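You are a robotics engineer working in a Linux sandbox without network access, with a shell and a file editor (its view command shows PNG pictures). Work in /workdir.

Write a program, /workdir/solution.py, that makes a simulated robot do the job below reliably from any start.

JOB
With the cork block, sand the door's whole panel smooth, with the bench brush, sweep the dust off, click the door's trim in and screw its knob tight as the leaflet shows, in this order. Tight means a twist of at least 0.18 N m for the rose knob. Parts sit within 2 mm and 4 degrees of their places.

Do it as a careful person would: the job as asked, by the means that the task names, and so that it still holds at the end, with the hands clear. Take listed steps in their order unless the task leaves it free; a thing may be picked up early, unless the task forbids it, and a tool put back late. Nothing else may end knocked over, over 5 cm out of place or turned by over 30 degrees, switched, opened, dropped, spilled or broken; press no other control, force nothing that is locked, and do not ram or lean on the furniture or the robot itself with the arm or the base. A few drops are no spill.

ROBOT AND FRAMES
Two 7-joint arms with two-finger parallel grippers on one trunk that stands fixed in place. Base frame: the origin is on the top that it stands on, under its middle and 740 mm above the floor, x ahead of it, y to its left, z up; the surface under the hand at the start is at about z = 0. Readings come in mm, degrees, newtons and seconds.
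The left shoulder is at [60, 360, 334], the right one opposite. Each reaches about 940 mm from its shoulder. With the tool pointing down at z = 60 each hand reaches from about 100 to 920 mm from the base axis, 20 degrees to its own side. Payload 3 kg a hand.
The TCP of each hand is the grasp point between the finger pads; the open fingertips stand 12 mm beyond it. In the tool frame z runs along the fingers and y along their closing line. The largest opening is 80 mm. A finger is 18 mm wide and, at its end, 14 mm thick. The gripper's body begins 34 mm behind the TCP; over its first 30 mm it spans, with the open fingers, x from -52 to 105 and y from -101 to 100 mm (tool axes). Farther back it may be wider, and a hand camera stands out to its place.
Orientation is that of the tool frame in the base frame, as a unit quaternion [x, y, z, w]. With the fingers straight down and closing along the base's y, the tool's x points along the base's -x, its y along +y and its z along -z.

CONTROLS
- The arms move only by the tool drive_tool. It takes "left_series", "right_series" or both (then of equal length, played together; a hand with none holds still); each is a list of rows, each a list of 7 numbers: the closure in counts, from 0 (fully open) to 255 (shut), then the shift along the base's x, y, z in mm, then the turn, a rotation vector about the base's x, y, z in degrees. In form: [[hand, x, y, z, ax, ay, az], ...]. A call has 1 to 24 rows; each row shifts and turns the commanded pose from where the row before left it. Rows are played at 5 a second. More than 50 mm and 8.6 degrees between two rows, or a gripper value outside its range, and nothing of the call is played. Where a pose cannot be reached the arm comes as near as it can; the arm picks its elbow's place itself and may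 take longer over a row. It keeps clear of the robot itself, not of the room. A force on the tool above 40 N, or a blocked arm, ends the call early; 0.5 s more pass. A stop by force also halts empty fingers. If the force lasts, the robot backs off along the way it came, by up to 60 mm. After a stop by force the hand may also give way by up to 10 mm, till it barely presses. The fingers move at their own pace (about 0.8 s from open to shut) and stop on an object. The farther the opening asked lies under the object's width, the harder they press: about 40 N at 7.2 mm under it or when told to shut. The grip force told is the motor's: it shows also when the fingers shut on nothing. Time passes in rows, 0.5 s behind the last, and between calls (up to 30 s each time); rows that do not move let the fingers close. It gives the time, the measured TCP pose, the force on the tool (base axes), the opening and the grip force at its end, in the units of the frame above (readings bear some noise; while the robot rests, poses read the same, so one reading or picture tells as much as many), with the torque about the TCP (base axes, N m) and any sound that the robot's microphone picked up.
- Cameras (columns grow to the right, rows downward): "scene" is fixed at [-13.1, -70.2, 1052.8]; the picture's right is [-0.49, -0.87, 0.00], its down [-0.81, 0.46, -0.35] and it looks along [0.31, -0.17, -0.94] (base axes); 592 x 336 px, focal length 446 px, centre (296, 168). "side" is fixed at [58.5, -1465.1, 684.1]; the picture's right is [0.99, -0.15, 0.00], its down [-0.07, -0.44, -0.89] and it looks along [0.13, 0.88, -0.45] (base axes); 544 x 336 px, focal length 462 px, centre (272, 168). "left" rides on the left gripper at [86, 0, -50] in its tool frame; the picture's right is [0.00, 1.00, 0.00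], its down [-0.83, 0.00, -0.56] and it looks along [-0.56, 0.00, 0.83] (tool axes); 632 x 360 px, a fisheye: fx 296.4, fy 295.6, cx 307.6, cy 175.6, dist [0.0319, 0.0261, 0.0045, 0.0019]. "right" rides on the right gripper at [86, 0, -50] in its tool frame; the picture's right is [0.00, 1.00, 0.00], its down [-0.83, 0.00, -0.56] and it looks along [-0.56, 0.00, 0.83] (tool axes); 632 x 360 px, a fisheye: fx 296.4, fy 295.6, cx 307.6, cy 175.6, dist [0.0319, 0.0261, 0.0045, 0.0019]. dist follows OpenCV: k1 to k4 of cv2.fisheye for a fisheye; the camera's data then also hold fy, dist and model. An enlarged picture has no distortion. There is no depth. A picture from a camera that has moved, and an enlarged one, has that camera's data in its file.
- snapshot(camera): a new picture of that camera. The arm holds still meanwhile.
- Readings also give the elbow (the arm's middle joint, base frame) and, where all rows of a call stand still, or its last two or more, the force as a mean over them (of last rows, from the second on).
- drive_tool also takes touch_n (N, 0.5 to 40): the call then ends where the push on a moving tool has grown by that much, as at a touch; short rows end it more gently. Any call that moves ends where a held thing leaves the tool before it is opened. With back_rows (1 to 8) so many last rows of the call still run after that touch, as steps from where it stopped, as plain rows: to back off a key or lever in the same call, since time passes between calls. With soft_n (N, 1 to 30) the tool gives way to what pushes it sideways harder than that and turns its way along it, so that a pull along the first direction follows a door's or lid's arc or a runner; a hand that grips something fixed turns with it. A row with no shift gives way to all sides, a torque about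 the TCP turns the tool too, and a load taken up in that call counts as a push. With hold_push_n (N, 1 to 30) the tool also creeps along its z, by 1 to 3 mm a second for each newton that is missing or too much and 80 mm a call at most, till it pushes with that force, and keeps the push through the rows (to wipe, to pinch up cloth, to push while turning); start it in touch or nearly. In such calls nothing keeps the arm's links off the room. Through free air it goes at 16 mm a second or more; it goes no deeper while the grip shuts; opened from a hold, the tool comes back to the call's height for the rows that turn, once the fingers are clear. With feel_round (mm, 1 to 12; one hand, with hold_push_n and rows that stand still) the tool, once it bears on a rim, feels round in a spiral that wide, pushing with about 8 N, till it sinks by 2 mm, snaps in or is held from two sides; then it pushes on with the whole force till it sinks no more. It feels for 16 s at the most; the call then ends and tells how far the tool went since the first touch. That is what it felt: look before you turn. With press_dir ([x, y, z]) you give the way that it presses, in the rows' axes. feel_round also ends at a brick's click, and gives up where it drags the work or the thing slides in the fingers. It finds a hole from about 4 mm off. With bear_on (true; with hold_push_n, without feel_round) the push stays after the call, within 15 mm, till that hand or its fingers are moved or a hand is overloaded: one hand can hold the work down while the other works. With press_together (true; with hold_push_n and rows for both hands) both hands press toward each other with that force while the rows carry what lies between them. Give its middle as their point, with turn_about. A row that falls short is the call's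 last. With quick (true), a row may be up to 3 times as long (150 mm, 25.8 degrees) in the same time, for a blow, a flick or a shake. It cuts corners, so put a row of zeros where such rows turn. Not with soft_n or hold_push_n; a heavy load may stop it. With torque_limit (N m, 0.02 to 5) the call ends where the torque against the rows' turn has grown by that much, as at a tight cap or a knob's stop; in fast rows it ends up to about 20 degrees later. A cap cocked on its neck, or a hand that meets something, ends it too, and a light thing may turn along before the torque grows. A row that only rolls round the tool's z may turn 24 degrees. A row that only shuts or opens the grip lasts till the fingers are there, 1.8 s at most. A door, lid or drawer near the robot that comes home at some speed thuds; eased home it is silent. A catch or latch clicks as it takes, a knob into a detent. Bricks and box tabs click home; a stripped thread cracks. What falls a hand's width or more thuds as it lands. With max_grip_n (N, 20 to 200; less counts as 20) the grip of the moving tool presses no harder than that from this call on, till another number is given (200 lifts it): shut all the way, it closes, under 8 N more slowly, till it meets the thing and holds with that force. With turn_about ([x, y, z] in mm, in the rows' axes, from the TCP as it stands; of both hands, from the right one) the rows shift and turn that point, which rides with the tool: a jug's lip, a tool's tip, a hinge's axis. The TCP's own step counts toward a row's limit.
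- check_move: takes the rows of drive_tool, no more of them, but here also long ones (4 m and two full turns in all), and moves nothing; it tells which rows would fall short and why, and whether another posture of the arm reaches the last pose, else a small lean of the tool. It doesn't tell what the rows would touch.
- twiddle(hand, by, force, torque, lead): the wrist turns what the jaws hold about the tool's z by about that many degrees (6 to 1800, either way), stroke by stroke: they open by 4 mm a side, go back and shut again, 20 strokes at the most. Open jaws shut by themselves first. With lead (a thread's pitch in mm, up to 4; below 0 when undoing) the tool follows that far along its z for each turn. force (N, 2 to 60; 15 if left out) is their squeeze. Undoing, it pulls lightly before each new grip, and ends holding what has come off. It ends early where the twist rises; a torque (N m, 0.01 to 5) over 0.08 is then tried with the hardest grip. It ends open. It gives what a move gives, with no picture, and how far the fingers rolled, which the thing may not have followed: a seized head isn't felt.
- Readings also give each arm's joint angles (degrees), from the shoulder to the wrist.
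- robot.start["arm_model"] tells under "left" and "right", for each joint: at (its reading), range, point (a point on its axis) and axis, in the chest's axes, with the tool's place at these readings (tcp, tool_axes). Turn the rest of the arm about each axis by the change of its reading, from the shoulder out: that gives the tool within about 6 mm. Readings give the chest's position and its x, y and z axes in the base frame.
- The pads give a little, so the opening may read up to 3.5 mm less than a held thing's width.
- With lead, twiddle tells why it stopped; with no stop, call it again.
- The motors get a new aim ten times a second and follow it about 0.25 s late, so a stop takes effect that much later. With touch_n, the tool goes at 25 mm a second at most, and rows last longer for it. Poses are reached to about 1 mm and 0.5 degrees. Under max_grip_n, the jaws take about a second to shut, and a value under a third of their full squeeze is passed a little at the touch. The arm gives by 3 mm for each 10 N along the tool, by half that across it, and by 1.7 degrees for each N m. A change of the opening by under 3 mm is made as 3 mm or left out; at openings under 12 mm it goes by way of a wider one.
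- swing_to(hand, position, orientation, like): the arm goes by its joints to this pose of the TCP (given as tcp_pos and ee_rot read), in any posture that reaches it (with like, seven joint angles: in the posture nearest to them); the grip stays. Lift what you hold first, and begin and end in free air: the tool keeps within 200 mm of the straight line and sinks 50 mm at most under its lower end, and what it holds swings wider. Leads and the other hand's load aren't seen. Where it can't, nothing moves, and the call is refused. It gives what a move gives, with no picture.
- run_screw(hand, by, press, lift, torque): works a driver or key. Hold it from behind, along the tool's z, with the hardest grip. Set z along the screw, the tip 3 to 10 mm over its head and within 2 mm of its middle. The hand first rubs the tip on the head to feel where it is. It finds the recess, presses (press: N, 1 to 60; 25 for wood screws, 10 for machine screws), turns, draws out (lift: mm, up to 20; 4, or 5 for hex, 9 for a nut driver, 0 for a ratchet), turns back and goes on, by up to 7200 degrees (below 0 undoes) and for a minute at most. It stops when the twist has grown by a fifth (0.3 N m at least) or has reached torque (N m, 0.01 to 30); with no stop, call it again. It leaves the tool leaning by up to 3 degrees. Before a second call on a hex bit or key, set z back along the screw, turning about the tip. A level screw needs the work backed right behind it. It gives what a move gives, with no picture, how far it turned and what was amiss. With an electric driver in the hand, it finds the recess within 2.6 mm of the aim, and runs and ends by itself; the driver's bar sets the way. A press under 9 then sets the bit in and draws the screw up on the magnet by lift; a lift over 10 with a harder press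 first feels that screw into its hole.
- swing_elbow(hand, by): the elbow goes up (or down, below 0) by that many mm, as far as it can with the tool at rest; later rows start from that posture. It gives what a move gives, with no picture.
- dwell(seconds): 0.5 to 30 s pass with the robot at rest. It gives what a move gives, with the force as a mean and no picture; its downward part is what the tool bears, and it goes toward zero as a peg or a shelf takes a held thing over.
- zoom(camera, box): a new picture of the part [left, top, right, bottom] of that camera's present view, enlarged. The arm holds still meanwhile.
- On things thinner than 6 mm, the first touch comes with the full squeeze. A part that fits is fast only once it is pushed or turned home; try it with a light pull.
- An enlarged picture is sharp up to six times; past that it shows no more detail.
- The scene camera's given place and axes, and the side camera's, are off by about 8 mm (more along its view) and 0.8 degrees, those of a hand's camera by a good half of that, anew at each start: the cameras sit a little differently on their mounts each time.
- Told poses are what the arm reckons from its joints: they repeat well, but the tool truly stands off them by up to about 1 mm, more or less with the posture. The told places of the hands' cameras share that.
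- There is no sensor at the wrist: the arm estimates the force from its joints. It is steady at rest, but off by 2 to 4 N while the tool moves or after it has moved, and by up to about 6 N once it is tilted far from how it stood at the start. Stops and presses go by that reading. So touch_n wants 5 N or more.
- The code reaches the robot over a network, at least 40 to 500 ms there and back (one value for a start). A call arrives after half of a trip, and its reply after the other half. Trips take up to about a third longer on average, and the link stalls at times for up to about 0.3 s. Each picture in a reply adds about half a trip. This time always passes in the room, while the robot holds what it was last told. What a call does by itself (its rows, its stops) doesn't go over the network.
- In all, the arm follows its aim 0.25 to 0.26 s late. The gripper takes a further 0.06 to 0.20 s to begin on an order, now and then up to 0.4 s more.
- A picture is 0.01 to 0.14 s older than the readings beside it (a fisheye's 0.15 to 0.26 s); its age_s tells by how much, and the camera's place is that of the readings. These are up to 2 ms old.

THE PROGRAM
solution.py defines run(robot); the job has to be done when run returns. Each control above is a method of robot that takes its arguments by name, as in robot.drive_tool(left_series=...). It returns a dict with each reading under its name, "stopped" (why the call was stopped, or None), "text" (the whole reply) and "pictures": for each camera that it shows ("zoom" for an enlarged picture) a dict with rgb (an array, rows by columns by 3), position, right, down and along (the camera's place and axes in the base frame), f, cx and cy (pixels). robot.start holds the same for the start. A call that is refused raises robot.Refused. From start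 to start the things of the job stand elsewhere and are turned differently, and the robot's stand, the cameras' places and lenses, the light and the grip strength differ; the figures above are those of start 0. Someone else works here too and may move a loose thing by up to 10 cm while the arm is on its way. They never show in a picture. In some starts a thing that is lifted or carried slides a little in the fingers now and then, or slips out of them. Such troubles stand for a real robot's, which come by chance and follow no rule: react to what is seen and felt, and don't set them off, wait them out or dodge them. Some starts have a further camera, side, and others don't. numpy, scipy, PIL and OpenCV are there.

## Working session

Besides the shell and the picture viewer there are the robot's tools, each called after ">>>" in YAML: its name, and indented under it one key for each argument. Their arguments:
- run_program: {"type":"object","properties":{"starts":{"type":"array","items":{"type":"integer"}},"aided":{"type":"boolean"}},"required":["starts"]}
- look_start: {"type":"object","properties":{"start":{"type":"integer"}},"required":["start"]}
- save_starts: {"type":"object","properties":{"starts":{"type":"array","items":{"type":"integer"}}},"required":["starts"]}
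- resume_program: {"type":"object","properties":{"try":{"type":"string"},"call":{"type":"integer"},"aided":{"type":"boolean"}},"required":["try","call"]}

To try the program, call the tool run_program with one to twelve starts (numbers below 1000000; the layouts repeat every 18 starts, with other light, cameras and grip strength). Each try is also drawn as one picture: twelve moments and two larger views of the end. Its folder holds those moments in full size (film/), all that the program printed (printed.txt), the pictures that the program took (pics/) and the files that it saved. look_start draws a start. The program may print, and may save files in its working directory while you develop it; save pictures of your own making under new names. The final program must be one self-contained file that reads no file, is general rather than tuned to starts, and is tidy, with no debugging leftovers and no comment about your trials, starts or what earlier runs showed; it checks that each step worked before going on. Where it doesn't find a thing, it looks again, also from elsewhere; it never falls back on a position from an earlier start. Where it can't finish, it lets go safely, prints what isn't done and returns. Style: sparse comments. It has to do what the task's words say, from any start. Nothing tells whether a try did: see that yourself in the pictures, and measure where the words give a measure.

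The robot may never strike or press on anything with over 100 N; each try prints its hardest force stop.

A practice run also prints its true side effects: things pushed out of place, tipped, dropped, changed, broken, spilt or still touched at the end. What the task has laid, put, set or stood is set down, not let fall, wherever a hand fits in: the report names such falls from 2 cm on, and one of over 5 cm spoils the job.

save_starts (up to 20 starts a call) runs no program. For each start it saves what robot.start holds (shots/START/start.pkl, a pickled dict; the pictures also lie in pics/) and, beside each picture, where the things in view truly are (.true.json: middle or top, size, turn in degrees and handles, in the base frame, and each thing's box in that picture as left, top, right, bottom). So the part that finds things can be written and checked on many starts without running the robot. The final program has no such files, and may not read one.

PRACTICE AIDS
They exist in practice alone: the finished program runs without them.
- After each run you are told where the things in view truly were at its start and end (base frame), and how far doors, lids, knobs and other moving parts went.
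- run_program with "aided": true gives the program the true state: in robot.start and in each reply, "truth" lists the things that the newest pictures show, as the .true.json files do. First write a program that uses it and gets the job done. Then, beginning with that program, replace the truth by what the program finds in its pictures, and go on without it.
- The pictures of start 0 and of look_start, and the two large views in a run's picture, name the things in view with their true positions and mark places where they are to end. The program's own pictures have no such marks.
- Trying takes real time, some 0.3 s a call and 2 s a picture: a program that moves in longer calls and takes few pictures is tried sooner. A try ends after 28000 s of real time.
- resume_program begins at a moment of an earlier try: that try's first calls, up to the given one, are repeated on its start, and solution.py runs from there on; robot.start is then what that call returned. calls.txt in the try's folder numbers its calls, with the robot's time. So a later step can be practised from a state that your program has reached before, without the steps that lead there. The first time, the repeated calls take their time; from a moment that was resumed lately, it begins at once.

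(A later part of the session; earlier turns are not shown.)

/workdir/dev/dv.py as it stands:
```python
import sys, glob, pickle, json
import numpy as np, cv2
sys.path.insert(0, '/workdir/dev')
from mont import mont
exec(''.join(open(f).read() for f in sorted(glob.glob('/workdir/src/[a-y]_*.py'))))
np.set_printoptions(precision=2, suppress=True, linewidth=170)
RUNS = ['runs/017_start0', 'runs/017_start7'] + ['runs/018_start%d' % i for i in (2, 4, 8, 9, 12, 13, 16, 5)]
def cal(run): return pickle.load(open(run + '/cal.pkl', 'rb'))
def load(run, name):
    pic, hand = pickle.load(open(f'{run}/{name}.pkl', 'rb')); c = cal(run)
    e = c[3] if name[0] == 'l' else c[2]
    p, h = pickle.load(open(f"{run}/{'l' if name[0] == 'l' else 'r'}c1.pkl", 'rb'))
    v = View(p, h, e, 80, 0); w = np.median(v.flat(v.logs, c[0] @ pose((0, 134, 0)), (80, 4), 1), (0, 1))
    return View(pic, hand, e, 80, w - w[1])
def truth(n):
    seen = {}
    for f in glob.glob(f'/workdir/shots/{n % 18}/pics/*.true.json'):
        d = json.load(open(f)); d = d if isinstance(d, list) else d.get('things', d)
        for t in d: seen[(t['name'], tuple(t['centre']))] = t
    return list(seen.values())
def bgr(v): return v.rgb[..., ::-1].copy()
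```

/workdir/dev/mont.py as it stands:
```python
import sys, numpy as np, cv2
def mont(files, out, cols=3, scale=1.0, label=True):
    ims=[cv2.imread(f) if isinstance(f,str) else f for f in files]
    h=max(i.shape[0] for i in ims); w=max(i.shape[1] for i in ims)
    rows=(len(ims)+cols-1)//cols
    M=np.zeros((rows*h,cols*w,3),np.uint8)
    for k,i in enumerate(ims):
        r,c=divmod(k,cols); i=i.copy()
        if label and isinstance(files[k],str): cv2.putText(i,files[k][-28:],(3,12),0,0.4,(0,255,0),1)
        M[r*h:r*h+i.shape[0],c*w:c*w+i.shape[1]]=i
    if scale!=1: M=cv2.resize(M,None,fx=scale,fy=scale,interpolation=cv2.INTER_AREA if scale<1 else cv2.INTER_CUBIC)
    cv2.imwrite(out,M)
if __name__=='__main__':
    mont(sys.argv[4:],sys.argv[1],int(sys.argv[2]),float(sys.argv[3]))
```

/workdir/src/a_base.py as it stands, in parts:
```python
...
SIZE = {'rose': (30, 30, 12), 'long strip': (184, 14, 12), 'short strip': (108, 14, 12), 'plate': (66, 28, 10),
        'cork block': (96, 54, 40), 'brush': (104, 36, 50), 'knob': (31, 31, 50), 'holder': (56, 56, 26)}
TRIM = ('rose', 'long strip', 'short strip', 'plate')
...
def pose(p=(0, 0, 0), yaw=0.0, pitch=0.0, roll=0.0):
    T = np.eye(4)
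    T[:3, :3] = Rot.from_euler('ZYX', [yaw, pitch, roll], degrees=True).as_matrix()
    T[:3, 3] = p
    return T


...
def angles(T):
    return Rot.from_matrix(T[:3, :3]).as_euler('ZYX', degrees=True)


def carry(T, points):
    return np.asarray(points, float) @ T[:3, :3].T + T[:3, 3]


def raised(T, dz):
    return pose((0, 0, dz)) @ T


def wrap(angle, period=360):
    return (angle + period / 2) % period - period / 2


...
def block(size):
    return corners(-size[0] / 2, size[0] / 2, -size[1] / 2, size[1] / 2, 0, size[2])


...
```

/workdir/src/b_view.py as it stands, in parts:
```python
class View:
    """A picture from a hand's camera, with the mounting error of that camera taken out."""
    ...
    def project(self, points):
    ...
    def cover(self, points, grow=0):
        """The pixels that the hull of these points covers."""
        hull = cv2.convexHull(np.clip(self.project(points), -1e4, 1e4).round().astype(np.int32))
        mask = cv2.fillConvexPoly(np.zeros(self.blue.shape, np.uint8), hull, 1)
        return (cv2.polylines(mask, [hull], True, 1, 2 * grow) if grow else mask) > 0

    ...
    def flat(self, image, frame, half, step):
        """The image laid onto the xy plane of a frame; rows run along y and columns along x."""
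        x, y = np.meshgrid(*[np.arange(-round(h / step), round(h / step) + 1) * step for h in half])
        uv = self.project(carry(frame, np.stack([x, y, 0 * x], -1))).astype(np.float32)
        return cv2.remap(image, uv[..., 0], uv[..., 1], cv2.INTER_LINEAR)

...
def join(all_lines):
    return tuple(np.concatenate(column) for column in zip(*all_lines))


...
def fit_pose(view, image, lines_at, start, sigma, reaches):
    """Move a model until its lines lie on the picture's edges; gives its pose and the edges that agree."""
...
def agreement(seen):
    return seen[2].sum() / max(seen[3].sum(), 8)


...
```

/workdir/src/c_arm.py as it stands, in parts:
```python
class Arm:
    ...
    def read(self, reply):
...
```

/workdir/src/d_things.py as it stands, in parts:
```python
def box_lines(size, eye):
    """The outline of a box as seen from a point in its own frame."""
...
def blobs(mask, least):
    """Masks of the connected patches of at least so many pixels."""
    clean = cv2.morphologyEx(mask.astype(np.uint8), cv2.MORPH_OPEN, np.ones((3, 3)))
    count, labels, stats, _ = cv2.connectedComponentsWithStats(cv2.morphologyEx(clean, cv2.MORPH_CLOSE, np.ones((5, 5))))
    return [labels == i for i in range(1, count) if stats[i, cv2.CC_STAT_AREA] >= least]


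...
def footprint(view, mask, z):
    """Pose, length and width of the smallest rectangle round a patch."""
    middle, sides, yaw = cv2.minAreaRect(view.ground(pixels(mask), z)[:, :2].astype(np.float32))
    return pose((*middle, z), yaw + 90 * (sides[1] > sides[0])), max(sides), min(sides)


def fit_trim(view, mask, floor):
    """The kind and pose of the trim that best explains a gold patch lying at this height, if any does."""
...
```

```bash
cd /workdir; cat > /tmp/b.py <<'E'
exec(open('dev/dv.py').read())
import time
NAMES={'corner rose':'rose','long beading strip':'long strip','short beading strip':'short strip','leaf backplate':'plate'}
for r in RUNS:
    n=int(r.split('start')[1]); tr=truth(n)
    out=[]
    for nm in ('lz','tz'):
        v=load(r,nm); t0=time.time()
        for thr in (0.38,):
            for m in blobs((v.gold>thr)&~v.hidden,120):
                f=fit_trim(v,m,0)
                if f:
                    c=[t for t in tr if NAMES.get(t['name'])==f[0]]
                    t=min(c,key=lambda t:norm(np.array(t['centre'][:2])-f[1][:2,3]))
                    yaw=t['yaw']+90*(t['size'][1]>t['size'][0])
                    out.append('%s(%.1f,%.1f,%.1f)'%(f[0][:2],*(f[1][:2,3]-t['centre'][:2]),wrap(angles(f[1])[0]-yaw,90 if f[0]=='rose' else 180)))
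                else:
                    T,l,w=footprint(v,m,6); out.append('?[%.0f,%.0f %.0fx%.0f]'%(*T[:2,3],l,w))
    print(n,' '.join(out),'%.1f'%(time.time()-t0))
E
python3 /tmp/b.py
```

```text
0 sh(-1.2,-0.9,1.2) ?[260,22 111x15] ?[243,165 27x25] lo(2.2,-1.4,0.2) ?[304,165 26x25] ?[345,103 32x31] lo(1.2,-0.9,0.7) ?[360,30 31x31] ?[364,166 25x25] ro(1.5,1.3,1.2) ro(2.1,1.8,-1.2) ?[554,-219 17x7] ?[149,-737 21x5] ?[223,-859 14x9] ?[255,-860 27x17] ?[296,-863 31x13] ?[346,-671 69x32] ?[335,-438 12x12] ?[378,-864 21x9] ?[435,-846 44x18] 0.1
7 sh(-0.8,0.9,-0.7) ?[276,22 111x15] lo(0.8,-1.1,-0.1) ?[245,166 26x25] lo(0.5,-1.8,-0.4) ?[305,166 26x25] ?[366,166 25x24] ?[378,98 32x31] ro(0.8,-0.2,0.4) ro(1.3,0.5,-0.1) ro(0.7,-1.2,-0.4) ?[145,-748 48x8] ?[167,-744 26x5] ?[261,-861 19x12] ?[321,-855 16x10] ?[334,-439 12x11] ?[436,-852 31x18] ?[525,-637 72x32] 0.1
2 sh(-0.7,-0.4,0.2) ?[181,21 73x16] lo(0.5,-0.6,0.1) ?[243,166 26x25] ?[292,90 32x32] ?[304,167 26x25] lo(1.0,0.7,0.8) ?[365,167 25x25] ?[379,44 32x32] ro(0.3,1.2,-0.2) ro(2.0,1.6,0.9) ?[143,-747 41x6] ?[256,-863 22x10] ?[285,-613 54x4] ?[328,-598 28x4] ?[335,-440 12x11] ?[422,-577 70x31] ?[433,-852 41x17] 0.1
4 lo(-1.1,0.1,-0.2) sh(-1.9,1.5,0.4) lo(-0.3,0.2,-0.2) ?[261,37 111x16] ?[242,167 26x26] ?[303,168 26x25] ?[368,101 32x32] ?[363,168 25x25] ro(-1.0,0.4,0.0) ro(-0.2,3.2,0.3) ro(0.0,1.8,-0.1) ?[571,-75 38x15] ?[142,-750 45x6] ?[335,-439 11x11] ?[441,-862 23x7] pl(1.3,-1.2,0.7) 0.0
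8 ?[184,12 96x17] sh(-1.5,-0.4,-0.1) lo(-0.4,-0.6,0.2) ?[243,167 25x25] lo(-1.3,-0.2,0.3) ?[303,167 26x25] ?[328,65 31x31] ?[364,167 26x25] ?[380,41 32x32] ro(0.0,2.3,0.8) ro(0.3,0.4,0.4) ?[106,-747 16x8] ?[148,-750 44x6] ?[334,-439 12x12] ?[376,-637 68x31] ?[409,-585 68x4] 0.1
9 sh(-1.2,0.1,0.3) ?[257,36 111x16] ?[244,166 25x25] lo(-0.7,-0.9,0.1) lo(-1.6,-1.1,0.2) ?[304,166 25x25] ?[353,88 32x32] ?[365,166 26x25] ro(0.1,-0.2,0.0) ro(0.3,-0.8,0.9) ro(0.3,-1.3,-1.6) ?[555,234 20x13] ?[105,-747 17x8] ?[146,-751 48x7] ?[260,-869 18x7] ?[334,-440 12x11] ?[439,-857 35x18] pl(1.2,-3.1,0.5) 0.1
12 ?[195,53 99x15] lo(1.6,-1.7,-0.4) sh(0.6,-0.7,0.6) ?[244,165 25x25] lo(2.3,-2.1,-0.0) ?[305,165 26x25] ?[314,51 31x31] ?[366,165 25x25] ro(2.0,-1.7,0.2) ro(2.0,-1.1,0.1) ro(1.2,0.3,1.1) ?[152,-740 22x5] ?[258,-862 23x13] ?[354,-556 68x32] ?[335,-440 12x11] ?[435,-860 26x7] 0.1
13 ?[185,-2 83x17] ?[200,61 101x15] ?[243,167 26x25] lo(-0.3,0.6,0.3) lo(0.2,0.9,0.2) ?[304,167 26x25] ro(-0.4,0.6,0.0) ?[365,167 26x25] ?[395,71 32x32] ro(0.1,0.8,-0.4) ro(0.0,1.6,-0.3) ?[556,238 21x18] ?[561,-60 35x14] ?[144,-746 40x5] ?[256,-868 29x14] ?[295,-866 21x7] ?[334,-439 12x11] ?[493,-677 72x32] 0.1
16 lo(0.8,-0.4,0.1) sh(-1.1,-0.4,0.7) sh(-1.1,-0.1,0.6) ?[243,166 26x25] ?[303,166 26x25] lo(0.3,0.2,0.8) ?[364,166 26x25] ?[374,116 32x31] ?[390,50 32x32] ?[544,39 36x32] ?[554,108 36x33] ?[141,-746 37x5] ?[254,-870 30x13] ?[334,-440 12x12] ?[435,-858 19x6] ?[519,-656 73x32] 0.1
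5 ?[182,26 76x16] ?[280,-14 188x17] sh(-2.5,-0.3,0.1) lo(-0.1,-0.4,-0.1) ?[242,167 26x25] ?[303,167 26x25] ?[364,167 26x25] ?[373,107 32x32] ?[379,52 32x32] ?[433,41 33x32] ?[547,-92 29x13] ro(-0.4,0.6,0.8) ?[141,-747 42x6] ?[257,-865 18x8] ?[360,-609 69x31] ?[334,-439 12x11] 0.0
```

```bash
cd /workdir; cat > /tmp/c.py <<'E'
exec(open('dev/dv.py').read())
v=load(RUNS[0],'lz'); im=cv2.resize(bgr(v),None,fx=2,fy=2,interpolation=cv2.INTER_CUBIC)
for mask in blobs((v.gold>0.38)&~v.hidden,120):
    rough, length, width = footprint(v, mask, 6)
    image = -cv2.GaussianBlur(v.gold * cv2.dilate(mask.astype(np.uint8), np.ones((7, 7))), (0, 0), 0.5)
    for kind in TRIM:
        size=SIZE[kind]
        if -5 < length - size[0] < 28 and -5 < width - size[1] < 28:
            T, seen = fit_pose(v, image, lambda eye: box_lines(size, eye), raised(rough, -6),np.array([20, 20, 1e-3, 40, 1e-3, 1e-3]), (8, 5, 3, 2))
            covered = v.cover(carry(T, block(size))) & ~v.hidden
            print(kind,T[:3,3],(covered & mask).sum() / (covered | mask).sum(),agreement(seen),seen[2].sum(),seen[3].sum())
            for p,g in zip(seen[0],seen[2]): cv2.circle(im,tuple((p*2+.5).round().astype(int)),1,(0,255,0) if g else (0,0,255),-1)
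cv2.imwrite('dev/m1.png',im[:1200,300:1200])
E
python3 /tmp/c.py
```

```text
short strip [231.81  79.07   0.  ] 0.9186114352392065 0.9912280701754386 113 114
short strip [260.54  23.     0.  ] 0.8776319804699421 0.5964912280701754 68 114
long strip [336.23 -19.37   0.  ] 0.9238434163701068 0.7894736842105263 90 114
rose [308.56 163.06  -0.  ] 0.49817232375979115 0.15625 15 96
rose [344.38 101.67   0.  ] 0.921579532814238 0.5833333333333334 56 96
long strip [422.17 -60.95   0.  ] 0.9252023935234073 0.8333333333333334 95 114
rose [359.67  30.54   0.  ] 0.9502026635784597 0.3645833333333333 35 96
rose [359.27 162.53   0.  ] 0.4807588075880759 0.16666666666666666 16 96
rose [449.52  73.32   0.  ] 0.9386160714285714 0.7916666666666666 76 96
rose [564.11  48.83   0.  ] 0.933781686497672 0.6979166666666666 67 96
```

View /workdir/dev/m1.png

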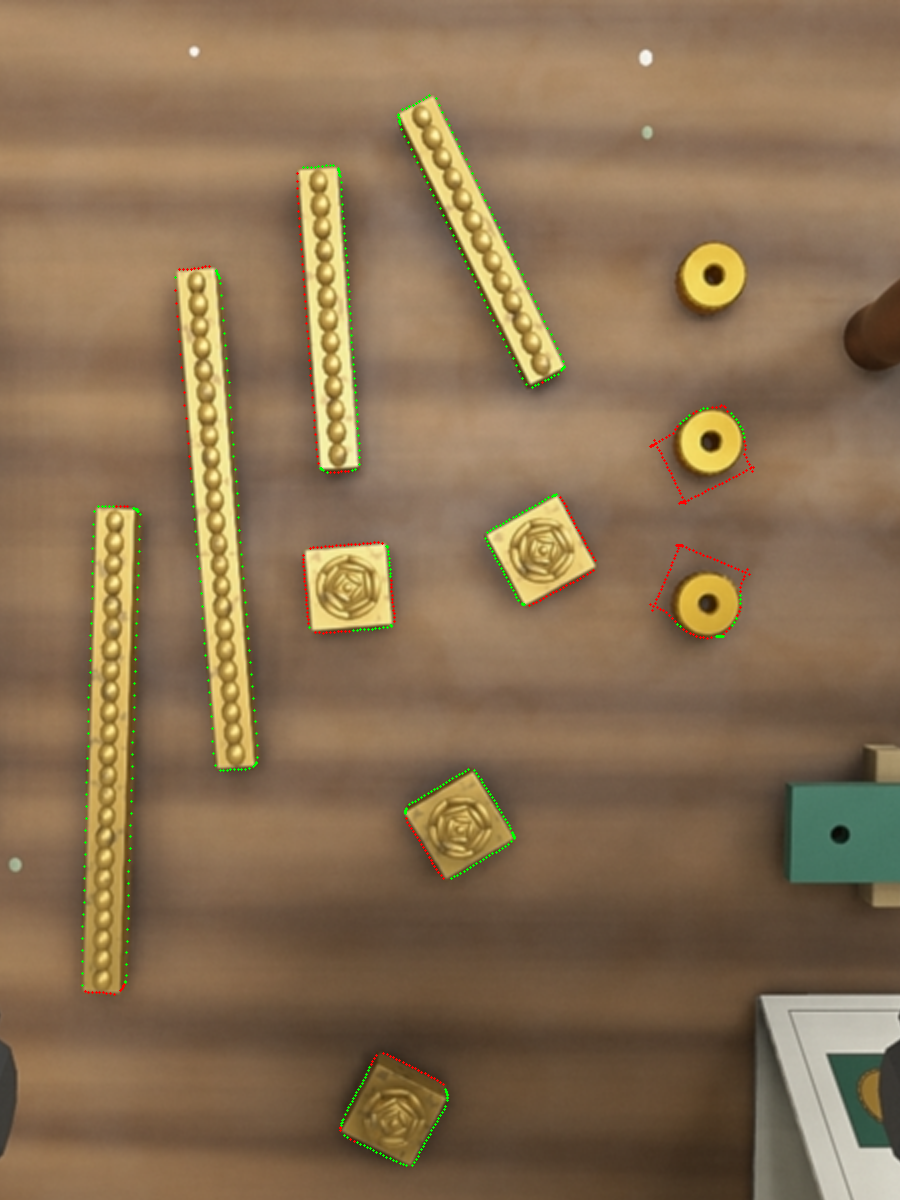

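```bash
cd /workdir; cat > /tmp/c.py <<'E'
exec(open('dev/dv.py').read())
f=lambda a: cv2.cvtColor(np.clip(a,0,255).astype(np.uint8),cv2.COLOR_GRAY2BGR)
ims=[]
for r in (RUNS[0],RUNS[3],RUNS[6]):
    v=load(r,'ls'); F=pose((400,40,0),90)
    ims+=[v.flat(bgr(v),F,(300,300),1.5),f(v.flat(v.warm,F,(300,300),1.5)*150),f(v.flat(v.yellow,F,(300,300),1.5)*300+128)]
mont(ims,'dev/m1.png',3,1)
for n in range(18):
    t=[t for t in truth(n) if t['name']=='door leaflet'][0]
    T=pose((*t['centre'][:2],0),t['yaw']+90)
    p=carry(inv(T),[(409+103,-284+20,75),(409+103,-284-20,75)])
    print(n,t['centre'],t['yaw'],'gap %.1f'%((-96+0.51*75-p[:,0]).min()*0.89))
E
python3 /tmp/c.py
```

```text
0 [585.0, -343.0, 133.0] -92.0 gap 14.7
1 [581.0, -269.0, 133.0] -90.0 gap 10.0
2 [592.0, -255.0, 133.0] -93.0 gap 17.4
3 [575.0, -255.0, 133.0] -87.0 gap 5.0
4 [602.0, -209.0, 133.0] -90.0 gap 28.7
5 [580.0, -227.0, 133.0] -92.0 gap 6.7
6 [597.0, -238.0, 133.0] -91.0 gap 23.2
7 [610.0, -268.0, 133.0] -90.0 gap 35.8
8 [570.0, -275.0, 133.0] -91.0 gap -0.2
9 [590.0, -245.0, 133.0] -96.0 gap 12.2
10 [591.0, -301.0, 133.0] -85.0 gap 15.8
11 [583.0, -328.0, 133.0] -88.0 gap 9.8
12 [576.0, -306.0, 133.0] -90.0 gap 5.6
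13 [587.0, -199.0, 133.0] -92.0 gap 12.1
14 [591.0, -199.0, 133.0] -90.0 gap 18.9
15 [577.0, -288.0, 133.0] -88.0 gap 5.7
16 [590.0, -367.0, 133.0] -88.0 gap 14.8
17 [608.0, -221.0, 133.0] -88.0 gap 35.3
```

View /workdir/dev/m1.png

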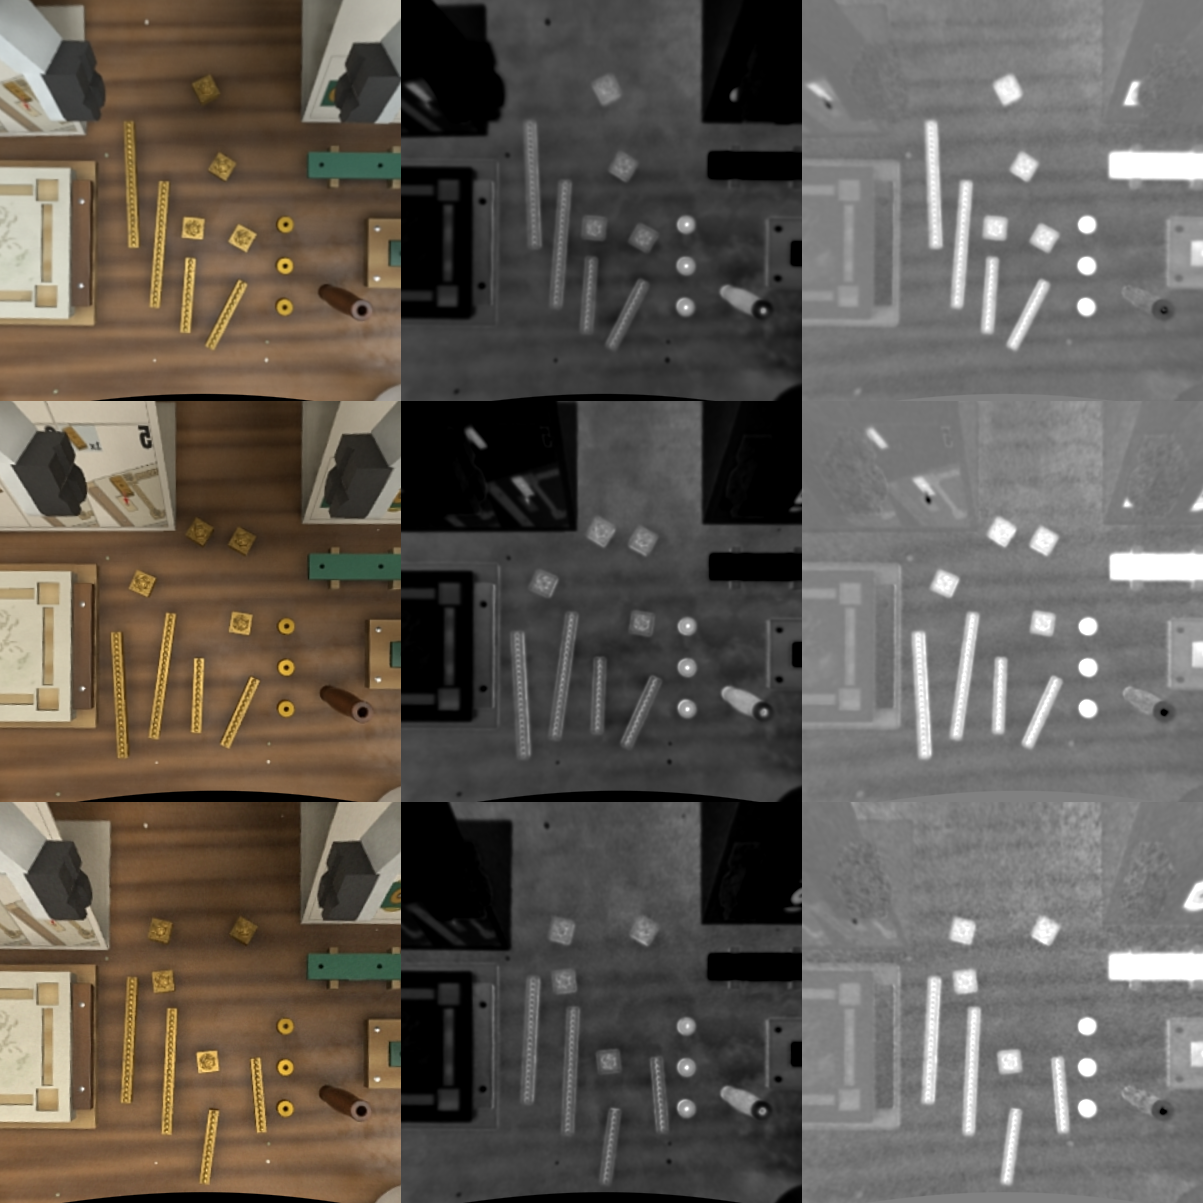

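```bash
cd /workdir; cat > /tmp/c.py <<'E'
exec(open('dev/dv.py').read())
f=lambda a: cv2.cvtColor(np.clip(a,0,255).astype(np.uint8),cv2.COLOR_GRAY2BGR)
ims=[]
for r in RUNS:
    v=load(r,'tz'); F=pose((330,-620,40),90)
    g=np.log(v.rgb.astype(np.float32).mean(2)+4)
    hp=abs(cv2.GaussianBlur(g,(0,0),0.8)-cv2.GaussianBlur(g,(0,0),2))
    tex=cv2.medianBlur(np.clip(hp*5000,0,255).astype(np.uint8),11).astype(np.float32)
    ims+=[np.hstack([v.flat(bgr(v),F,(130,240),1.5),f(v.flat(tex,F,(130,240),1.5)*2),f(v.flat(v.yellow,F,(130,240),1.5)*600+100)])]
mont(ims,'dev/m1.png',3,0.9)
E
python3 /tmp/c.py
```

```text
(no output)
```

View /workdir/dev/m1.png

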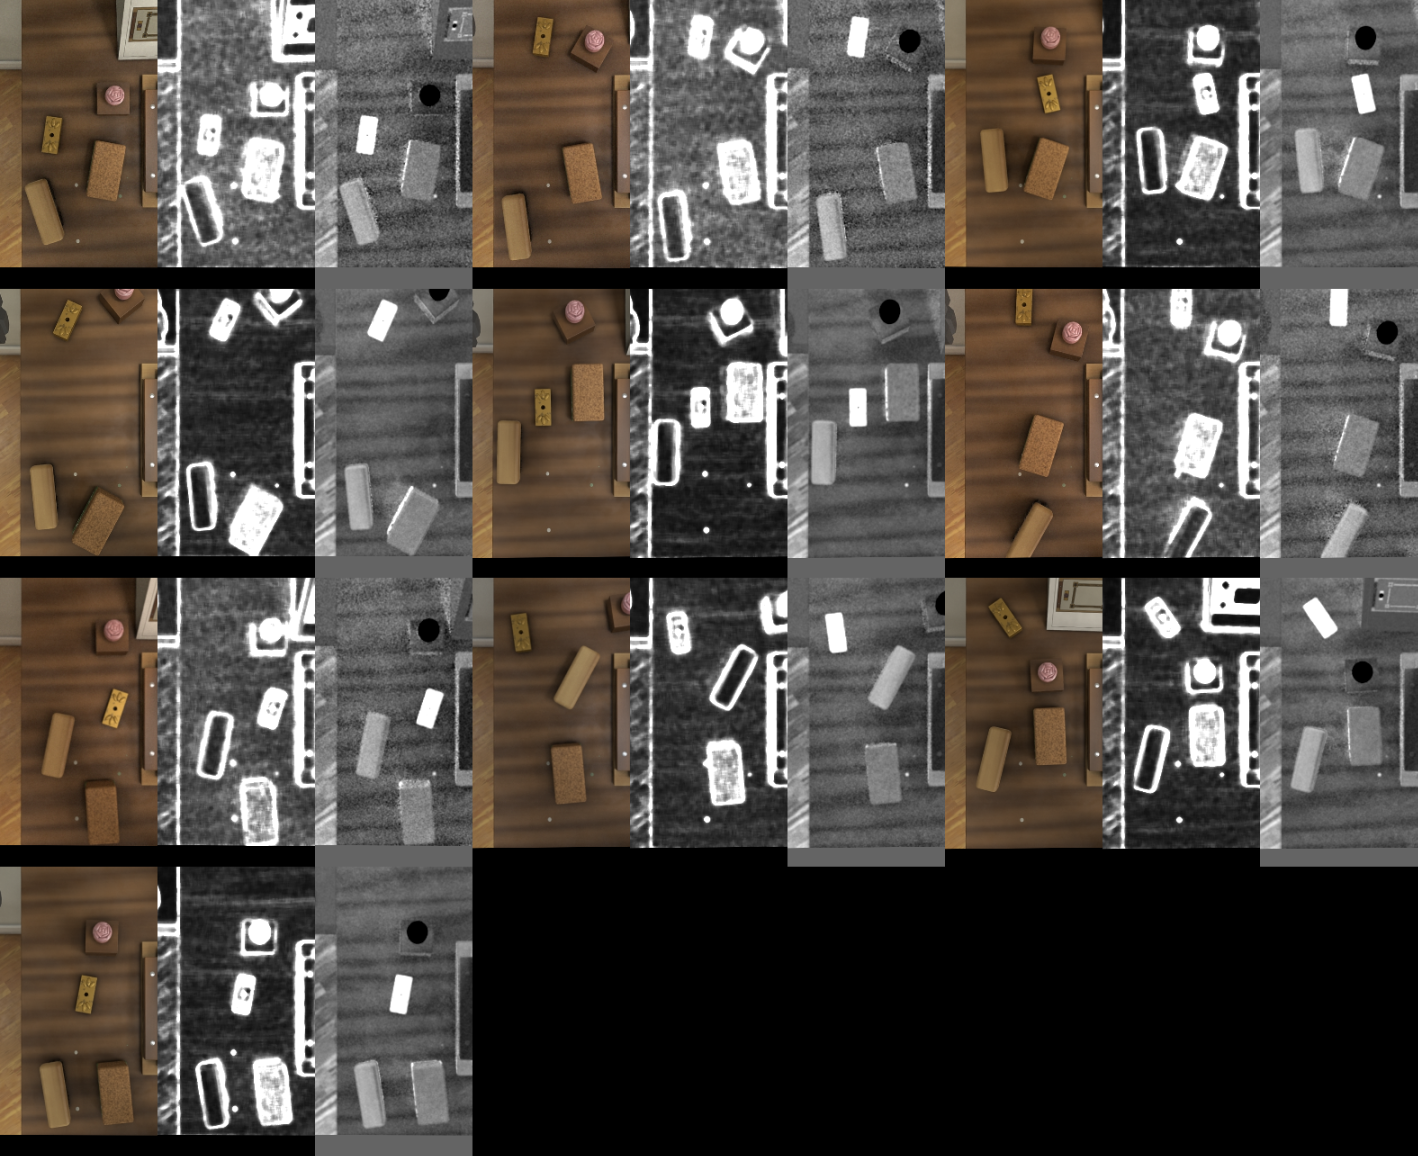

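```bash
cd /workdir; for r in 010 011 012 013 014 015; do echo == $r; wc -l runs/${r}_start0/solution.py; done; sed -n '/^def run/,$p' runs/011_start0/solution.py | head -90; tail -30 runs/011_start0/printed.txt | cut -c1-220
```

```text
== 010
87 runs/010_start0/solution.py
== 011
61 runs/011_start0/solution.py
== 012
64 runs/012_start0/solution.py
== 013
71 runs/013_start0/solution.py
== 014
66 runs/014_start0/solution.py
== 015
67 runs/015_start0/solution.py
def run(robot):
    a = Arm(robot, 'right'); a.grip = 255
    for i in range(4):
        o = robot.twiddle(hand='right', by=1800, force=15, torque=0.25, lead=1.0); a.take(o); rep(a, 'tw'); print(o['text']); print([k for k in o])
        o2 = shot(a, 't%d' % i, (307, 230), 130); print(tr(o2, 'knob'))
        if 'twist' in o['text'] and i > 1: break
    a.grip = 0
    a.go(a.p + [0, 0, 60], down(0, 15))
    shot(a, 'tend', (307, 230), 130)
['stopped', 'text', 'clock', 'left_tcp_pos', 'left_ee_rot', 'left_contact_force', 'left_mean force', 'left_torque', 'left_grip_width', 'left_grasp_force', 'left_joint angles', 'left_elbow', 'right_tcp_pos', 'right_ee_rot
[([335.0, -447.0, 46.0], -124.0, 0), ([409.0, -561.0, 13.0], -90.0, 0)]
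tw [ 336.4 -446.6   83.5] F [1.5, -2.6, 1.8] T [0.36, -0.01, 0.0] w 0.0 31.0 q [ 102.    9. -106.  173.   45.   12.  -57.] 280.1 ['fingers rolled: 0.0', 'strokes: 0', 'stopped: the jaws are shut, and hold nothing']
clock: 280.1
left_tcp_pos: [419.9, 379.2, 380.0]
left_ee_rot: [-0.002, 1.0, -0.001, 0.0]
left_contact_force: [-0.4, 0.5, 2.2]
left_mean force: [-0.51, 0.43, 2.11]
left_torque: [-0.04, -0.04, 0.08]
left_grip_width: 79.9
left_grasp_force: 0.0
left_joint angles: [13.6, -36.8, -14.2, 145.2, -8.8, 71.0, 5.2]
left_elbow: [-57.0, 409.0, 634.9]
right_tcp_pos: [336.4, -446.6, 83.5]
right_ee_rot: [-0.077, 0.997, -0.002, 0.007]
right_contact_force: [1.5, -2.6, 1.8]
right_mean force: [1.57, -2.53, 1.82]
right_torque: [0.36, -0.01, 0.0]
right_grip_width: 0.0
right_grasp_force: 31.0
right_joint angles: [102.5, 9.2, -106.0, 172.8, 44.8, 12.4, -56.6]
right_elbow: [131.1, -316.1, 650.2]
chest position: [-0.0, 0.1, 333.9]
chest axes: [[1.0, 0.0, 0.0], [0.0, 1.0, 0.0], [0.0, 0.0, 1.0]]
stops so far: 1, the hardest at 40 N
fingers rolled: 0.0
strokes: 0
stopped: the jaws are shut, and hold nothing
['stopped', 'text', 'clock', 'left_tcp_pos', 'left_ee_rot', 'left_contact_force', 'left_mean force', 'left_torque', 'left_grip_width', 'left_grasp_force', 'left_joint angles', 'left_elbow', 'right_tcp_pos', 'right_ee_rot
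[([335.0, -447.0, 46.0], -124.0, 0), ([409.0, -561.0, 13.0], -90.0, 0)]
```

```bash
cd /workdir; sed -n '/^def run/,$p' runs/015_start0/solution.py | head -60; tail -20 runs/015_start0/printed.txt | cut -c1-420; ls runs/01[0-5]_start0/pics | head -60
```

```text
def run(robot):
    a = Arm(robot, 'right'); a.grip = 255
    st(a, 'resume')
    p = np.array([335.6, -446.6, a.p[2]])
    for z in np.arange(76, 62, -1.):
        o = a.go([p[0], p[1], z]); st(a, 'z')
        if o['right_contact_force'][2] > 9 or o['stopped']: break
    for i in range(3):
        a.take(robot.dwell(seconds=2)); st(a, 'dwell')
    grip(a, 100); st(a, 'open')
    for i in range(3):
        a.take(robot.dwell(seconds=4)); st(a, 'dwell')
    shot(a, 'tend', (307, 230), 130)
z [ 336.1 -446.9   70.4] F [4.2, -7.9, 2.7] T [0.21, -0.1, -0.06] w 29.5 40.0 q [ 88.  39. -80. 167.  83.  38. -71.] 189.8 []
     [([335.0, -447.0, 49.0], -91.0, 0)] [([335.0, -447.0, 36.0], -90.0, 6)]
z [ 336.  -447.    70.4] F [5.3, -8.2, 3.1] T [0.16, -0.18, -0.01] w 29.5 39.8 q [ 88.  39. -80. 167.  83.  38. -71.] 190.7 []
     [([335.0, -447.0, 49.0], -91.0, 0)] [([335.0, -447.0, 36.0], -90.0, 6)]
z [ 336.  -446.9   70.4] F [4.4, -8.6, 16.5] T [0.53, -0.24, -0.08] w 29.5 40.2 q [ 88.  39. -80. 167.  83.  37. -71.] 191.6 []
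     [([335.0, -447.0, 49.0], -91.0, 0)] [([335.0, -447.0, 36.0], -90.0, 6)]
dwell [ 336.  -447.    70.4] F [3.5, -4.0, 15.0] T [0.12, 0.06, -0.14] w 29.5 40.0 q [ 88.  39. -80. 167.  83.  37. -71.] 194.3 []
     [([335.0, -447.0, 49.0], -91.0, 0)] [([335.0, -447.0, 36.0], -90.0, 6)]
dwell [ 336.  -446.9   70.4] F [2.8, -6.0, 15.3] T [0.35, -0.06, -0.19] w 29.5 40.2 q [ 88.  39. -80. 167.  83.  37. -71.] 197.1 []
     [([335.0, -447.0, 49.0], -91.0, 0)] [([335.0, -447.0, 36.0], -90.0, 6)]
dwell [ 336.  -446.9   70.4] F [2.8, -7.1, 15.3] T [0.56, -0.08, -0.09] w 29.5 40.1 q [ 88.  39. -80. 167.  83.  37. -71.] 199.8 []
     [([335.0, -447.0, 49.0], -91.0, 0)] [([335.0, -447.0, 36.0], -90.0, 6)]
open [ 336.  -447.    70.3] F [-0.5, -2.7, 3.2] T [0.35, -0.14, -0.16] w 48.5 0.2 q [ 88.  39. -80. 167.  83.  37. -71.] 201.5 []
     [([335.0, -447.0, 49.0], -91.0, 0)] [([335.0, -447.0, 36.0], -90.0, 6)]
dwell [ 336.  -447.    70.3] F [-0.5, -2.7, 3.1] T [0.34, -0.14, -0.16] w 48.5 0.1 q [ 88.  39. -80. 167.  83.  37. -71.] 206.3 []
     [([335.0, -447.0, 49.0], -91.0, 0)] [([335.0, -447.0, 36.0], -90.0, 6)]
dwell [ 336.  -447.    70.3] F [-0.4, -2.8, 3.2] T [0.35, -0.13, -0.16] w 48.5 0.1 q [ 88.  39. -80. 167.  83.  37. -71.] 211.0 []
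     [([335.0, -447.0, 49.0], -91.0, 0)] [([335.0, -447.0, 36.0], -90.0, 6)]
dwell [ 336.  -447.    70.3] F [-0.4, -2.7, 3.2] T [0.35, -0.12, -0.17] w 48.5 0.3 q [ 88.  39. -80. 167.  83.  37. -71.] 215.7 []
     [([335.0, -447.0, 49.0], -91.0, 0)] [([335.0, -447.0, 36.0], -90.0, 6)]
runs/010_start0/pics:
134_zoom.json
134_zoom.png
158_zoom.json
158_zoom.png
173_zoom.json
173_zoom.png
175_zoom.json
175_zoom.png
180_zoom.json
180_zoom.png
181_zoom.json
181_zoom.png
182_zoom.json
182_zoom.png
186_zoom.json
186_zoom.png

runs/011_start0/pics:
193_zoom.json
193_zoom.png
196_zoom.json
196_zoom.png
198_zoom.json
198_zoom.png
200_zoom.json
200_zoom.png
202_zoom.json
202_zoom.png

runs/012_start0/pics:
193_zoom.json
193_zoom.png
198_zoom.json
198_zoom.png
202_zoom.json
202_zoom.png
204_zoom.json
204_zoom.png

runs/014_start0/pics:
197_zoom.json
197_zoom.png
199_zoom.json
199_zoom.png
201_zoom.json
201_zoom.png

runs/015_start0/pics:
190_right.json
190_right.png
192_right.json
192_right.png
194_right.json
194_right.png
196_right.json
196_right.png
198_right.json
198_right.png
200_right.json
```

```bash
cd /workdir; cat runs/010_start0/solution.py | tail -62; cat runs/010_start0/printed.txt | cut -c1-200 | tail -32; python3 dev/mont.py dev/m1.png 4 0.5 runs/010_start0/pics/{134,158,173,175,180,181,182,186}_zoom.png
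```

```text
        for i in range(0, n, 24):
            o = s.rows(rows[i:i + 24], **kw)
            if o['stopped']: break
        return o
def save(name, pic):
    cv2.imwrite(name + '.png', pic['rgb'][..., ::-1])
    json.dump({k: (v.tolist() if hasattr(v, 'tolist') else v) for k, v in pic.items() if k != 'rgb'}, open(name + '.json', 'w'))
np.set_printoptions(precision=1, suppress=True, linewidth=170)
def thing(o, name):
    return [t for t in o['truth'] if t['name'] == name]
def fine(a, p, R=None, n=3):
    R = a.R if R is None else R
    for i in range(n):
        o = a.go(p, R)
        if np.linalg.norm(a.p - p) < 0.4: break
    return o
def rep(a, t):
    o = a.o; s = a.side
    extra = [l for l in o['text'].split('\n') if not l.startswith(("left", "right", "clock", "chest", "stops so"))]
    print(t, a.p, 'F', o[s + '_contact_force'], 'T', o[s + '_torque'], 'w', o[s + '_grip_width'], o[s + '_grasp_force'], 'q', np.round(o[s + '_joint angles']), o['clock'], extra)
def shot(a, name, c=(307, 176), half=150):
    c = (c[0], min(max(c[1], half), 360 - half))
    o = a.r.zoom(camera=a.side, box=[c[0] - half, c[1] - half, c[0] + half, c[1] + half]); save(name, o['pictures']['zoom']); return o
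def grip(a, g, n=1, **kw):
    a.grip = g
    return a.rows([[g, 0, 0, 0, 0, 0, 0]] * n, **kw)
def tr(o, n): return [(x['centre'], x['yaw'], x['tilt']) for x in o['truth'] if n in x['name']]
Z = [0, 0, 0, 0, 0, 0]
def put(a, pos, yaw, tgt, tyaw, tilt, g0, nm, h):
    zg = 3 + 12 * np.cos(np.radians(tilt)) + 9 * np.sin(np.radians(tilt)) - (1 if tilt else 0)
    R = down(yaw, tilt)
    a.go([pos[0], pos[1], 110], R, grip=g0)
    a.go([pos[0] + .5, pos[1] + .5, zg + 6], R); a.go([pos[0] + .5, pos[1] + .5, zg], R); rep(a, 'down')
    grip(a, 255, 1); rep(a, 'grip'); dz = a.p[2]; ex = a.p[0] - pos[0] - .5
    a.go([pos[0], pos[1], 75])
    R = down(tyaw, tilt); t = np.array([tgt[0] + .6, tgt[1] + .6, 30 + dz])
    a.go([t[0], t[1], 75], R); a.go(t + [0, 0, 10], R); shot(a, nm + 'h', (307, 180), 180 if 'strip' in nm else 130); o = a.go(t + [0, 0, 6], R); print(tr(o, nm), a.p - t)
    o = a.go(t + [0, 0, 1.5], R); print(tr(o, nm), a.p - t)
    o = a.go(t + [0, 0, -5], R, step=1.5, touch_n=6); rep(a, 'in'); print(tr(o, nm), a.p - t)
    if a.p[2] - t[2] > -1.5:
        o = a.rows([[255, *Z]] * 3, hold_push_n=9, press_dir=[0, 0, -1], feel_round=2.5); rep(a, 'feel'); print(tr(o, nm), a.p - t)
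    grip(a, g0); o = a.go(t + [0, 0, 25]); print('released', tr(o, nm))
    grip(a, 255); a.go(t + [0, 0, h - 3.7 + 1], step=10)
    for f in (12, 20, 28):
        o = a.rows([[255, *Z]] * 8, hold_push_n=f, press_dir=[0, 0, -1]); rep(a, 'push'); print(tr(o, nm))
    a.go(t + [0, 0, 50])
def run(robot):
    a = Arm(robot, 'right'); l = Arm(robot, 'left')
    put(a, (233, 80), 26, (335, -396), 0, 20, 175, 'short beading strip', 16)
    a.go([350, -500, 130], down(0, 20))
    put(a, (346, -671), 8, (335, -447), 0, 20, 120, 'plate', 11)
    R = down(); a.go([400, -561, 120], down(0, 10), grip=90); shot(a, 'k0', (307, 200), 110)
    a.go([409.5, -560.5, 80], R); shot(a, 'k1', (307, 250), 110)
    a.go([409.5, -560.5, 54], R); a.go([409.5, -560.5, 48], R); rep(a, 'kdown')
    grip(a, 255); rep(a, 'kgrip'); o = a.go([409.5, -560.5, 86], step=15); rep(a, 'klift'); print(tr(o, 'rose knob'))
    shot(a, 'k2', (307, 230), 130)
    o = robot.zoom(camera='side', box=[310, 160, 400, 250]); save('k3', o['pictures']['zoom'])
    o = robot.zoom(camera='side', box=[280, 90, 440, 250]); save('k4', o['pictures']['zoom'])
    t = np.array([335.6, -446.5, 35 + 40.])
    a.go(t + [0, 0, 11], R); o = a.go(t + [0, 0, 8], R); rep(a, 'over'); print(tr(o, 'rose knob')); shot(a, 'k5', (307, 230), 130)
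    o = a.go(t + [0, 0, 2], R); rep(a, 'over'); print(tr(o, 'rose knob'))
    o = a.go(t + [0, 0, -16], R, step=2, touch_n=6); rep(a, 'in'); print(tr(o, 'rose knob'))
released [([261.0, 24.0, 8.0], -86.0, 0), ([335.0, -396.0, 34.0], -90.0, 0)]
push [ 336.6 -395.7   56.7] F [0.1, -1.8, 9.9] T [0.1, -0.24, -0.07] w 0.0 31.1 q [-19.   5.  11. 164.  -6.  31.  -2.] 143.9 []
[([261.0, 24.0, 8.0], -86.0, 0), ([335.0, -396.0, 34.0], -90.0, 1)]
push [ 336.  -395.7   55.5] F [-5.0, -1.1, 21.0] T [0.25, -0.16, -0.15] w 0.0 30.7 q [-19.   5.  11. 164.  -6.  31.  -2.] 146.1 ['heard: snap']
[([261.0, 24.0, 8.0], -86.0, 0), ([335.0, -396.0, 33.0], -90.0, 0)]
push [ 336.  -395.7   55.4] F [-6.9, -0.9, 28.1] T [0.26, -0.17, -0.15] w 0.0 31.4 q [-19.   5.  11. 164.  -6.  31.  -2.] 148.3 []
[([261.0, 24.0, 8.0], -86.0, 0), ([335.0, -396.0, 33.0], -90.0, 0)]
down [ 346.8 -669.6   17.1] F [1.1, -3.8, 1.9] T [0.39, -0.05, -0.32] w 42.5 0.0 q [-36.  25.  -8. 140. -24.  30. -28.] 154.2 []
grip [ 346.8 -669.6   17.2] F [1.1, -3.8, 2.0] T [0.4, -0.04, -0.33] w 26.9 40.0 q [-36.  25.  -8. 140. -24.  30. -28.] 155.3 []
[([335.0, -447.0, 41.0], -90.0, 0)] [-0.3 -0.2  5.9]
[([335.0, -447.0, 37.0], -90.0, 0)] [ 0.  -0.3  1.8]
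STOP stopped in row 5 (right hand): the force on the tool passed its limit at 40 N (the readings are from after the stop); the commanded pose is now the measured one
in [ 335.6 -446.5   44.7] F [1.0, -3.6, 2.5] T [0.28, -0.19, -0.18] w 26.9 39.6 q [-21.   9.   4. 162. -12.  30.  -5.] 162.2 ['stopped in row 5 (right hand): the force on the tool passed its limit at 
[([335.0, -447.0, 33.0], -90.0, 0)] [ 0.  -0.1 -2.5]
released [([335.0, -447.0, 31.0], -90.0, 0)]
push [ 336.3 -447.1   50.5] F [0.4, -3.3, 9.6] T [0.44, -0.03, -0.11] w 0.0 27.5 q [-21.   8.   4. 162. -12.  31.  -5.] 168.4 []
[([335.0, -447.0, 30.0], -90.0, 0)]
push [ 336.3 -447.1   50.4] F [-2.8, -2.3, 19.8] T [0.43, -0.02, -0.12] w 0.0 27.8 q [-21.   8.   4. 162. -12.  31.  -5.] 170.6 []
[([335.0, -447.0, 30.0], -90.0, 0)]
push [ 336.3 -447.1   50.4] F [-3.1, -3.8, 26.1] T [0.45, -0.04, -0.1] w 0.0 27.9 q [-21.   8.   4. 162. -12.  30.  -5.] 172.8 []
[([335.0, -447.0, 30.0], -90.0, 0)]
kdown [ 410.2 -560.5   49.5] F [0.7, -2.9, 3.4] T [0.34, -0.15, -0.22] w 51.6 0.2 q [-29.  15.  -0. 154.   2.  11. -31.] 178.1 []
kgrip [ 410.  -561.1   48.7] F [0.0, -3.6, 2.3] T [0.27, -0.21, -0.06] w 29.8 39.9 q [-28.  15.  -1. 154.   1.  11. -30.] 179.8 []
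klift [ 408.6 -560.    86.1] F [1.4, -2.3, -3.2] T [0.25, 0.12, -0.14] w 29.8 39.2 q [-28.   8.  -2. 156.   0.  17. -30.] 180.9 []
[([408.0, -560.0, 71.0], -90.0, 0)]
over [ 336.4 -446.4   83. ] F [1.4, -2.4, 1.6] T [0.32, -0.07, -0.2] w 29.8 40.9 q [ 92.  42. -86. 168.  81.  42. -70.] 186.1 []
[([336.0, -446.0, 67.0], -90.0, 0)]
over [ 335.5 -446.8   77.2] F [0.5, -0.6, 2.2] T [0.13, -0.13, -0.14] w 29.8 40.1 q [ 90.  41. -83. 167.  82.  41. -70.] 187.0 []
[([335.0, -447.0, 61.0], -90.0, 0)]
STOP stopped in row 8 (right hand): the force on the tool passed its limit at 40 N (the readings are from after the stop); the commanded pose is now the measured one
in [ 335.4 -446.9   64.9] F [0.3, -3.5, 2.1] T [0.22, -0.34, 0.01] w 29.8 39.7 q [ 86.  41. -78. 166.  85.  40. -72.] 189.2 ['stopped in row 8 (right hand): the force on the tool passed its limit at 4
[([335.0, -447.0, 49.0], -90.0, 0)]
```

View /workdir/dev/m1.png

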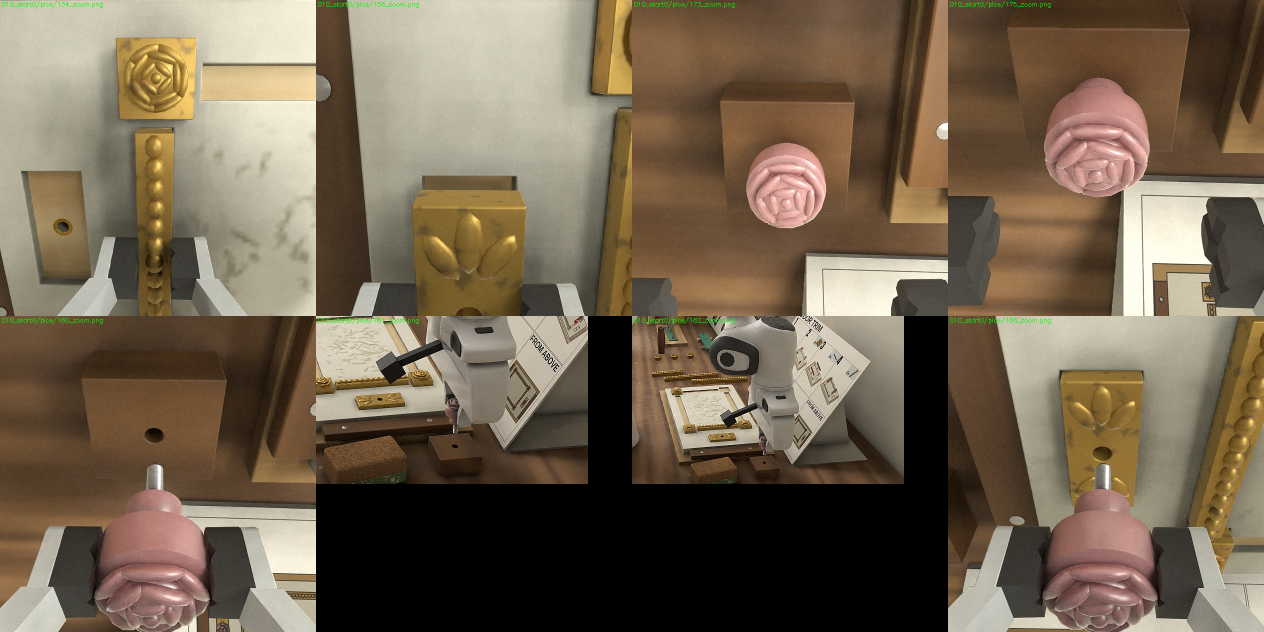

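```bash
cd /workdir; cat runs/010_start0/pics/180_zoom.json; cat > /tmp/c.py <<'E'
exec(open('dev/dv.py').read())
err=cal(RUNS[0])[2]
def ld(n,p,pitch=0):
    pic=json.load(open(f'runs/010_start0/pics/{n}_zoom.json')); pic={k:(np.array(v) if isinstance(v,list) else v) for k,v in pic.items()}
    pic['rgb']=cv2.imread(f'runs/010_start0/pics/{n}_zoom.png')[...,::-1]
    return View(pic,pose(p,0,pitch),err,80,0)
ims=[]
for v,base in ((ld(180,(408.6,-560,86.1)),(408.0,-560,45.4)),(ld(175,(409.5,-560.5,80)),(409.3,-561,8))):
    im=bgr(v)
    a=np.linspace(0,2*np.pi,200)
    for r,z in ((2,0),(2,18),(7,18),(7,30),(15,30),(15,44)):
        for p in v.project(np.array(base)+np.c_[r*np.cos(a),r*np.sin(a),z+0*a]): cv2.circle(im,tuple(p.round().astype(int)),0,(0,255,0),-1)
    ims.append(im)
mont(ims,'dev/m1.png',2,1.1)
E
python3 /tmp/c.py
```

```text
{"position": [323.6, -559.8, 137.1], "right": [-0.002, 1.0, -0.0031], "down": [0.8282, 0.0034, 0.5604], "along": [0.5604, -0.0014, -0.8282], "f": 598.4, "cx": 317.4, "cy": 173.9, "age_s": 0.235}
```

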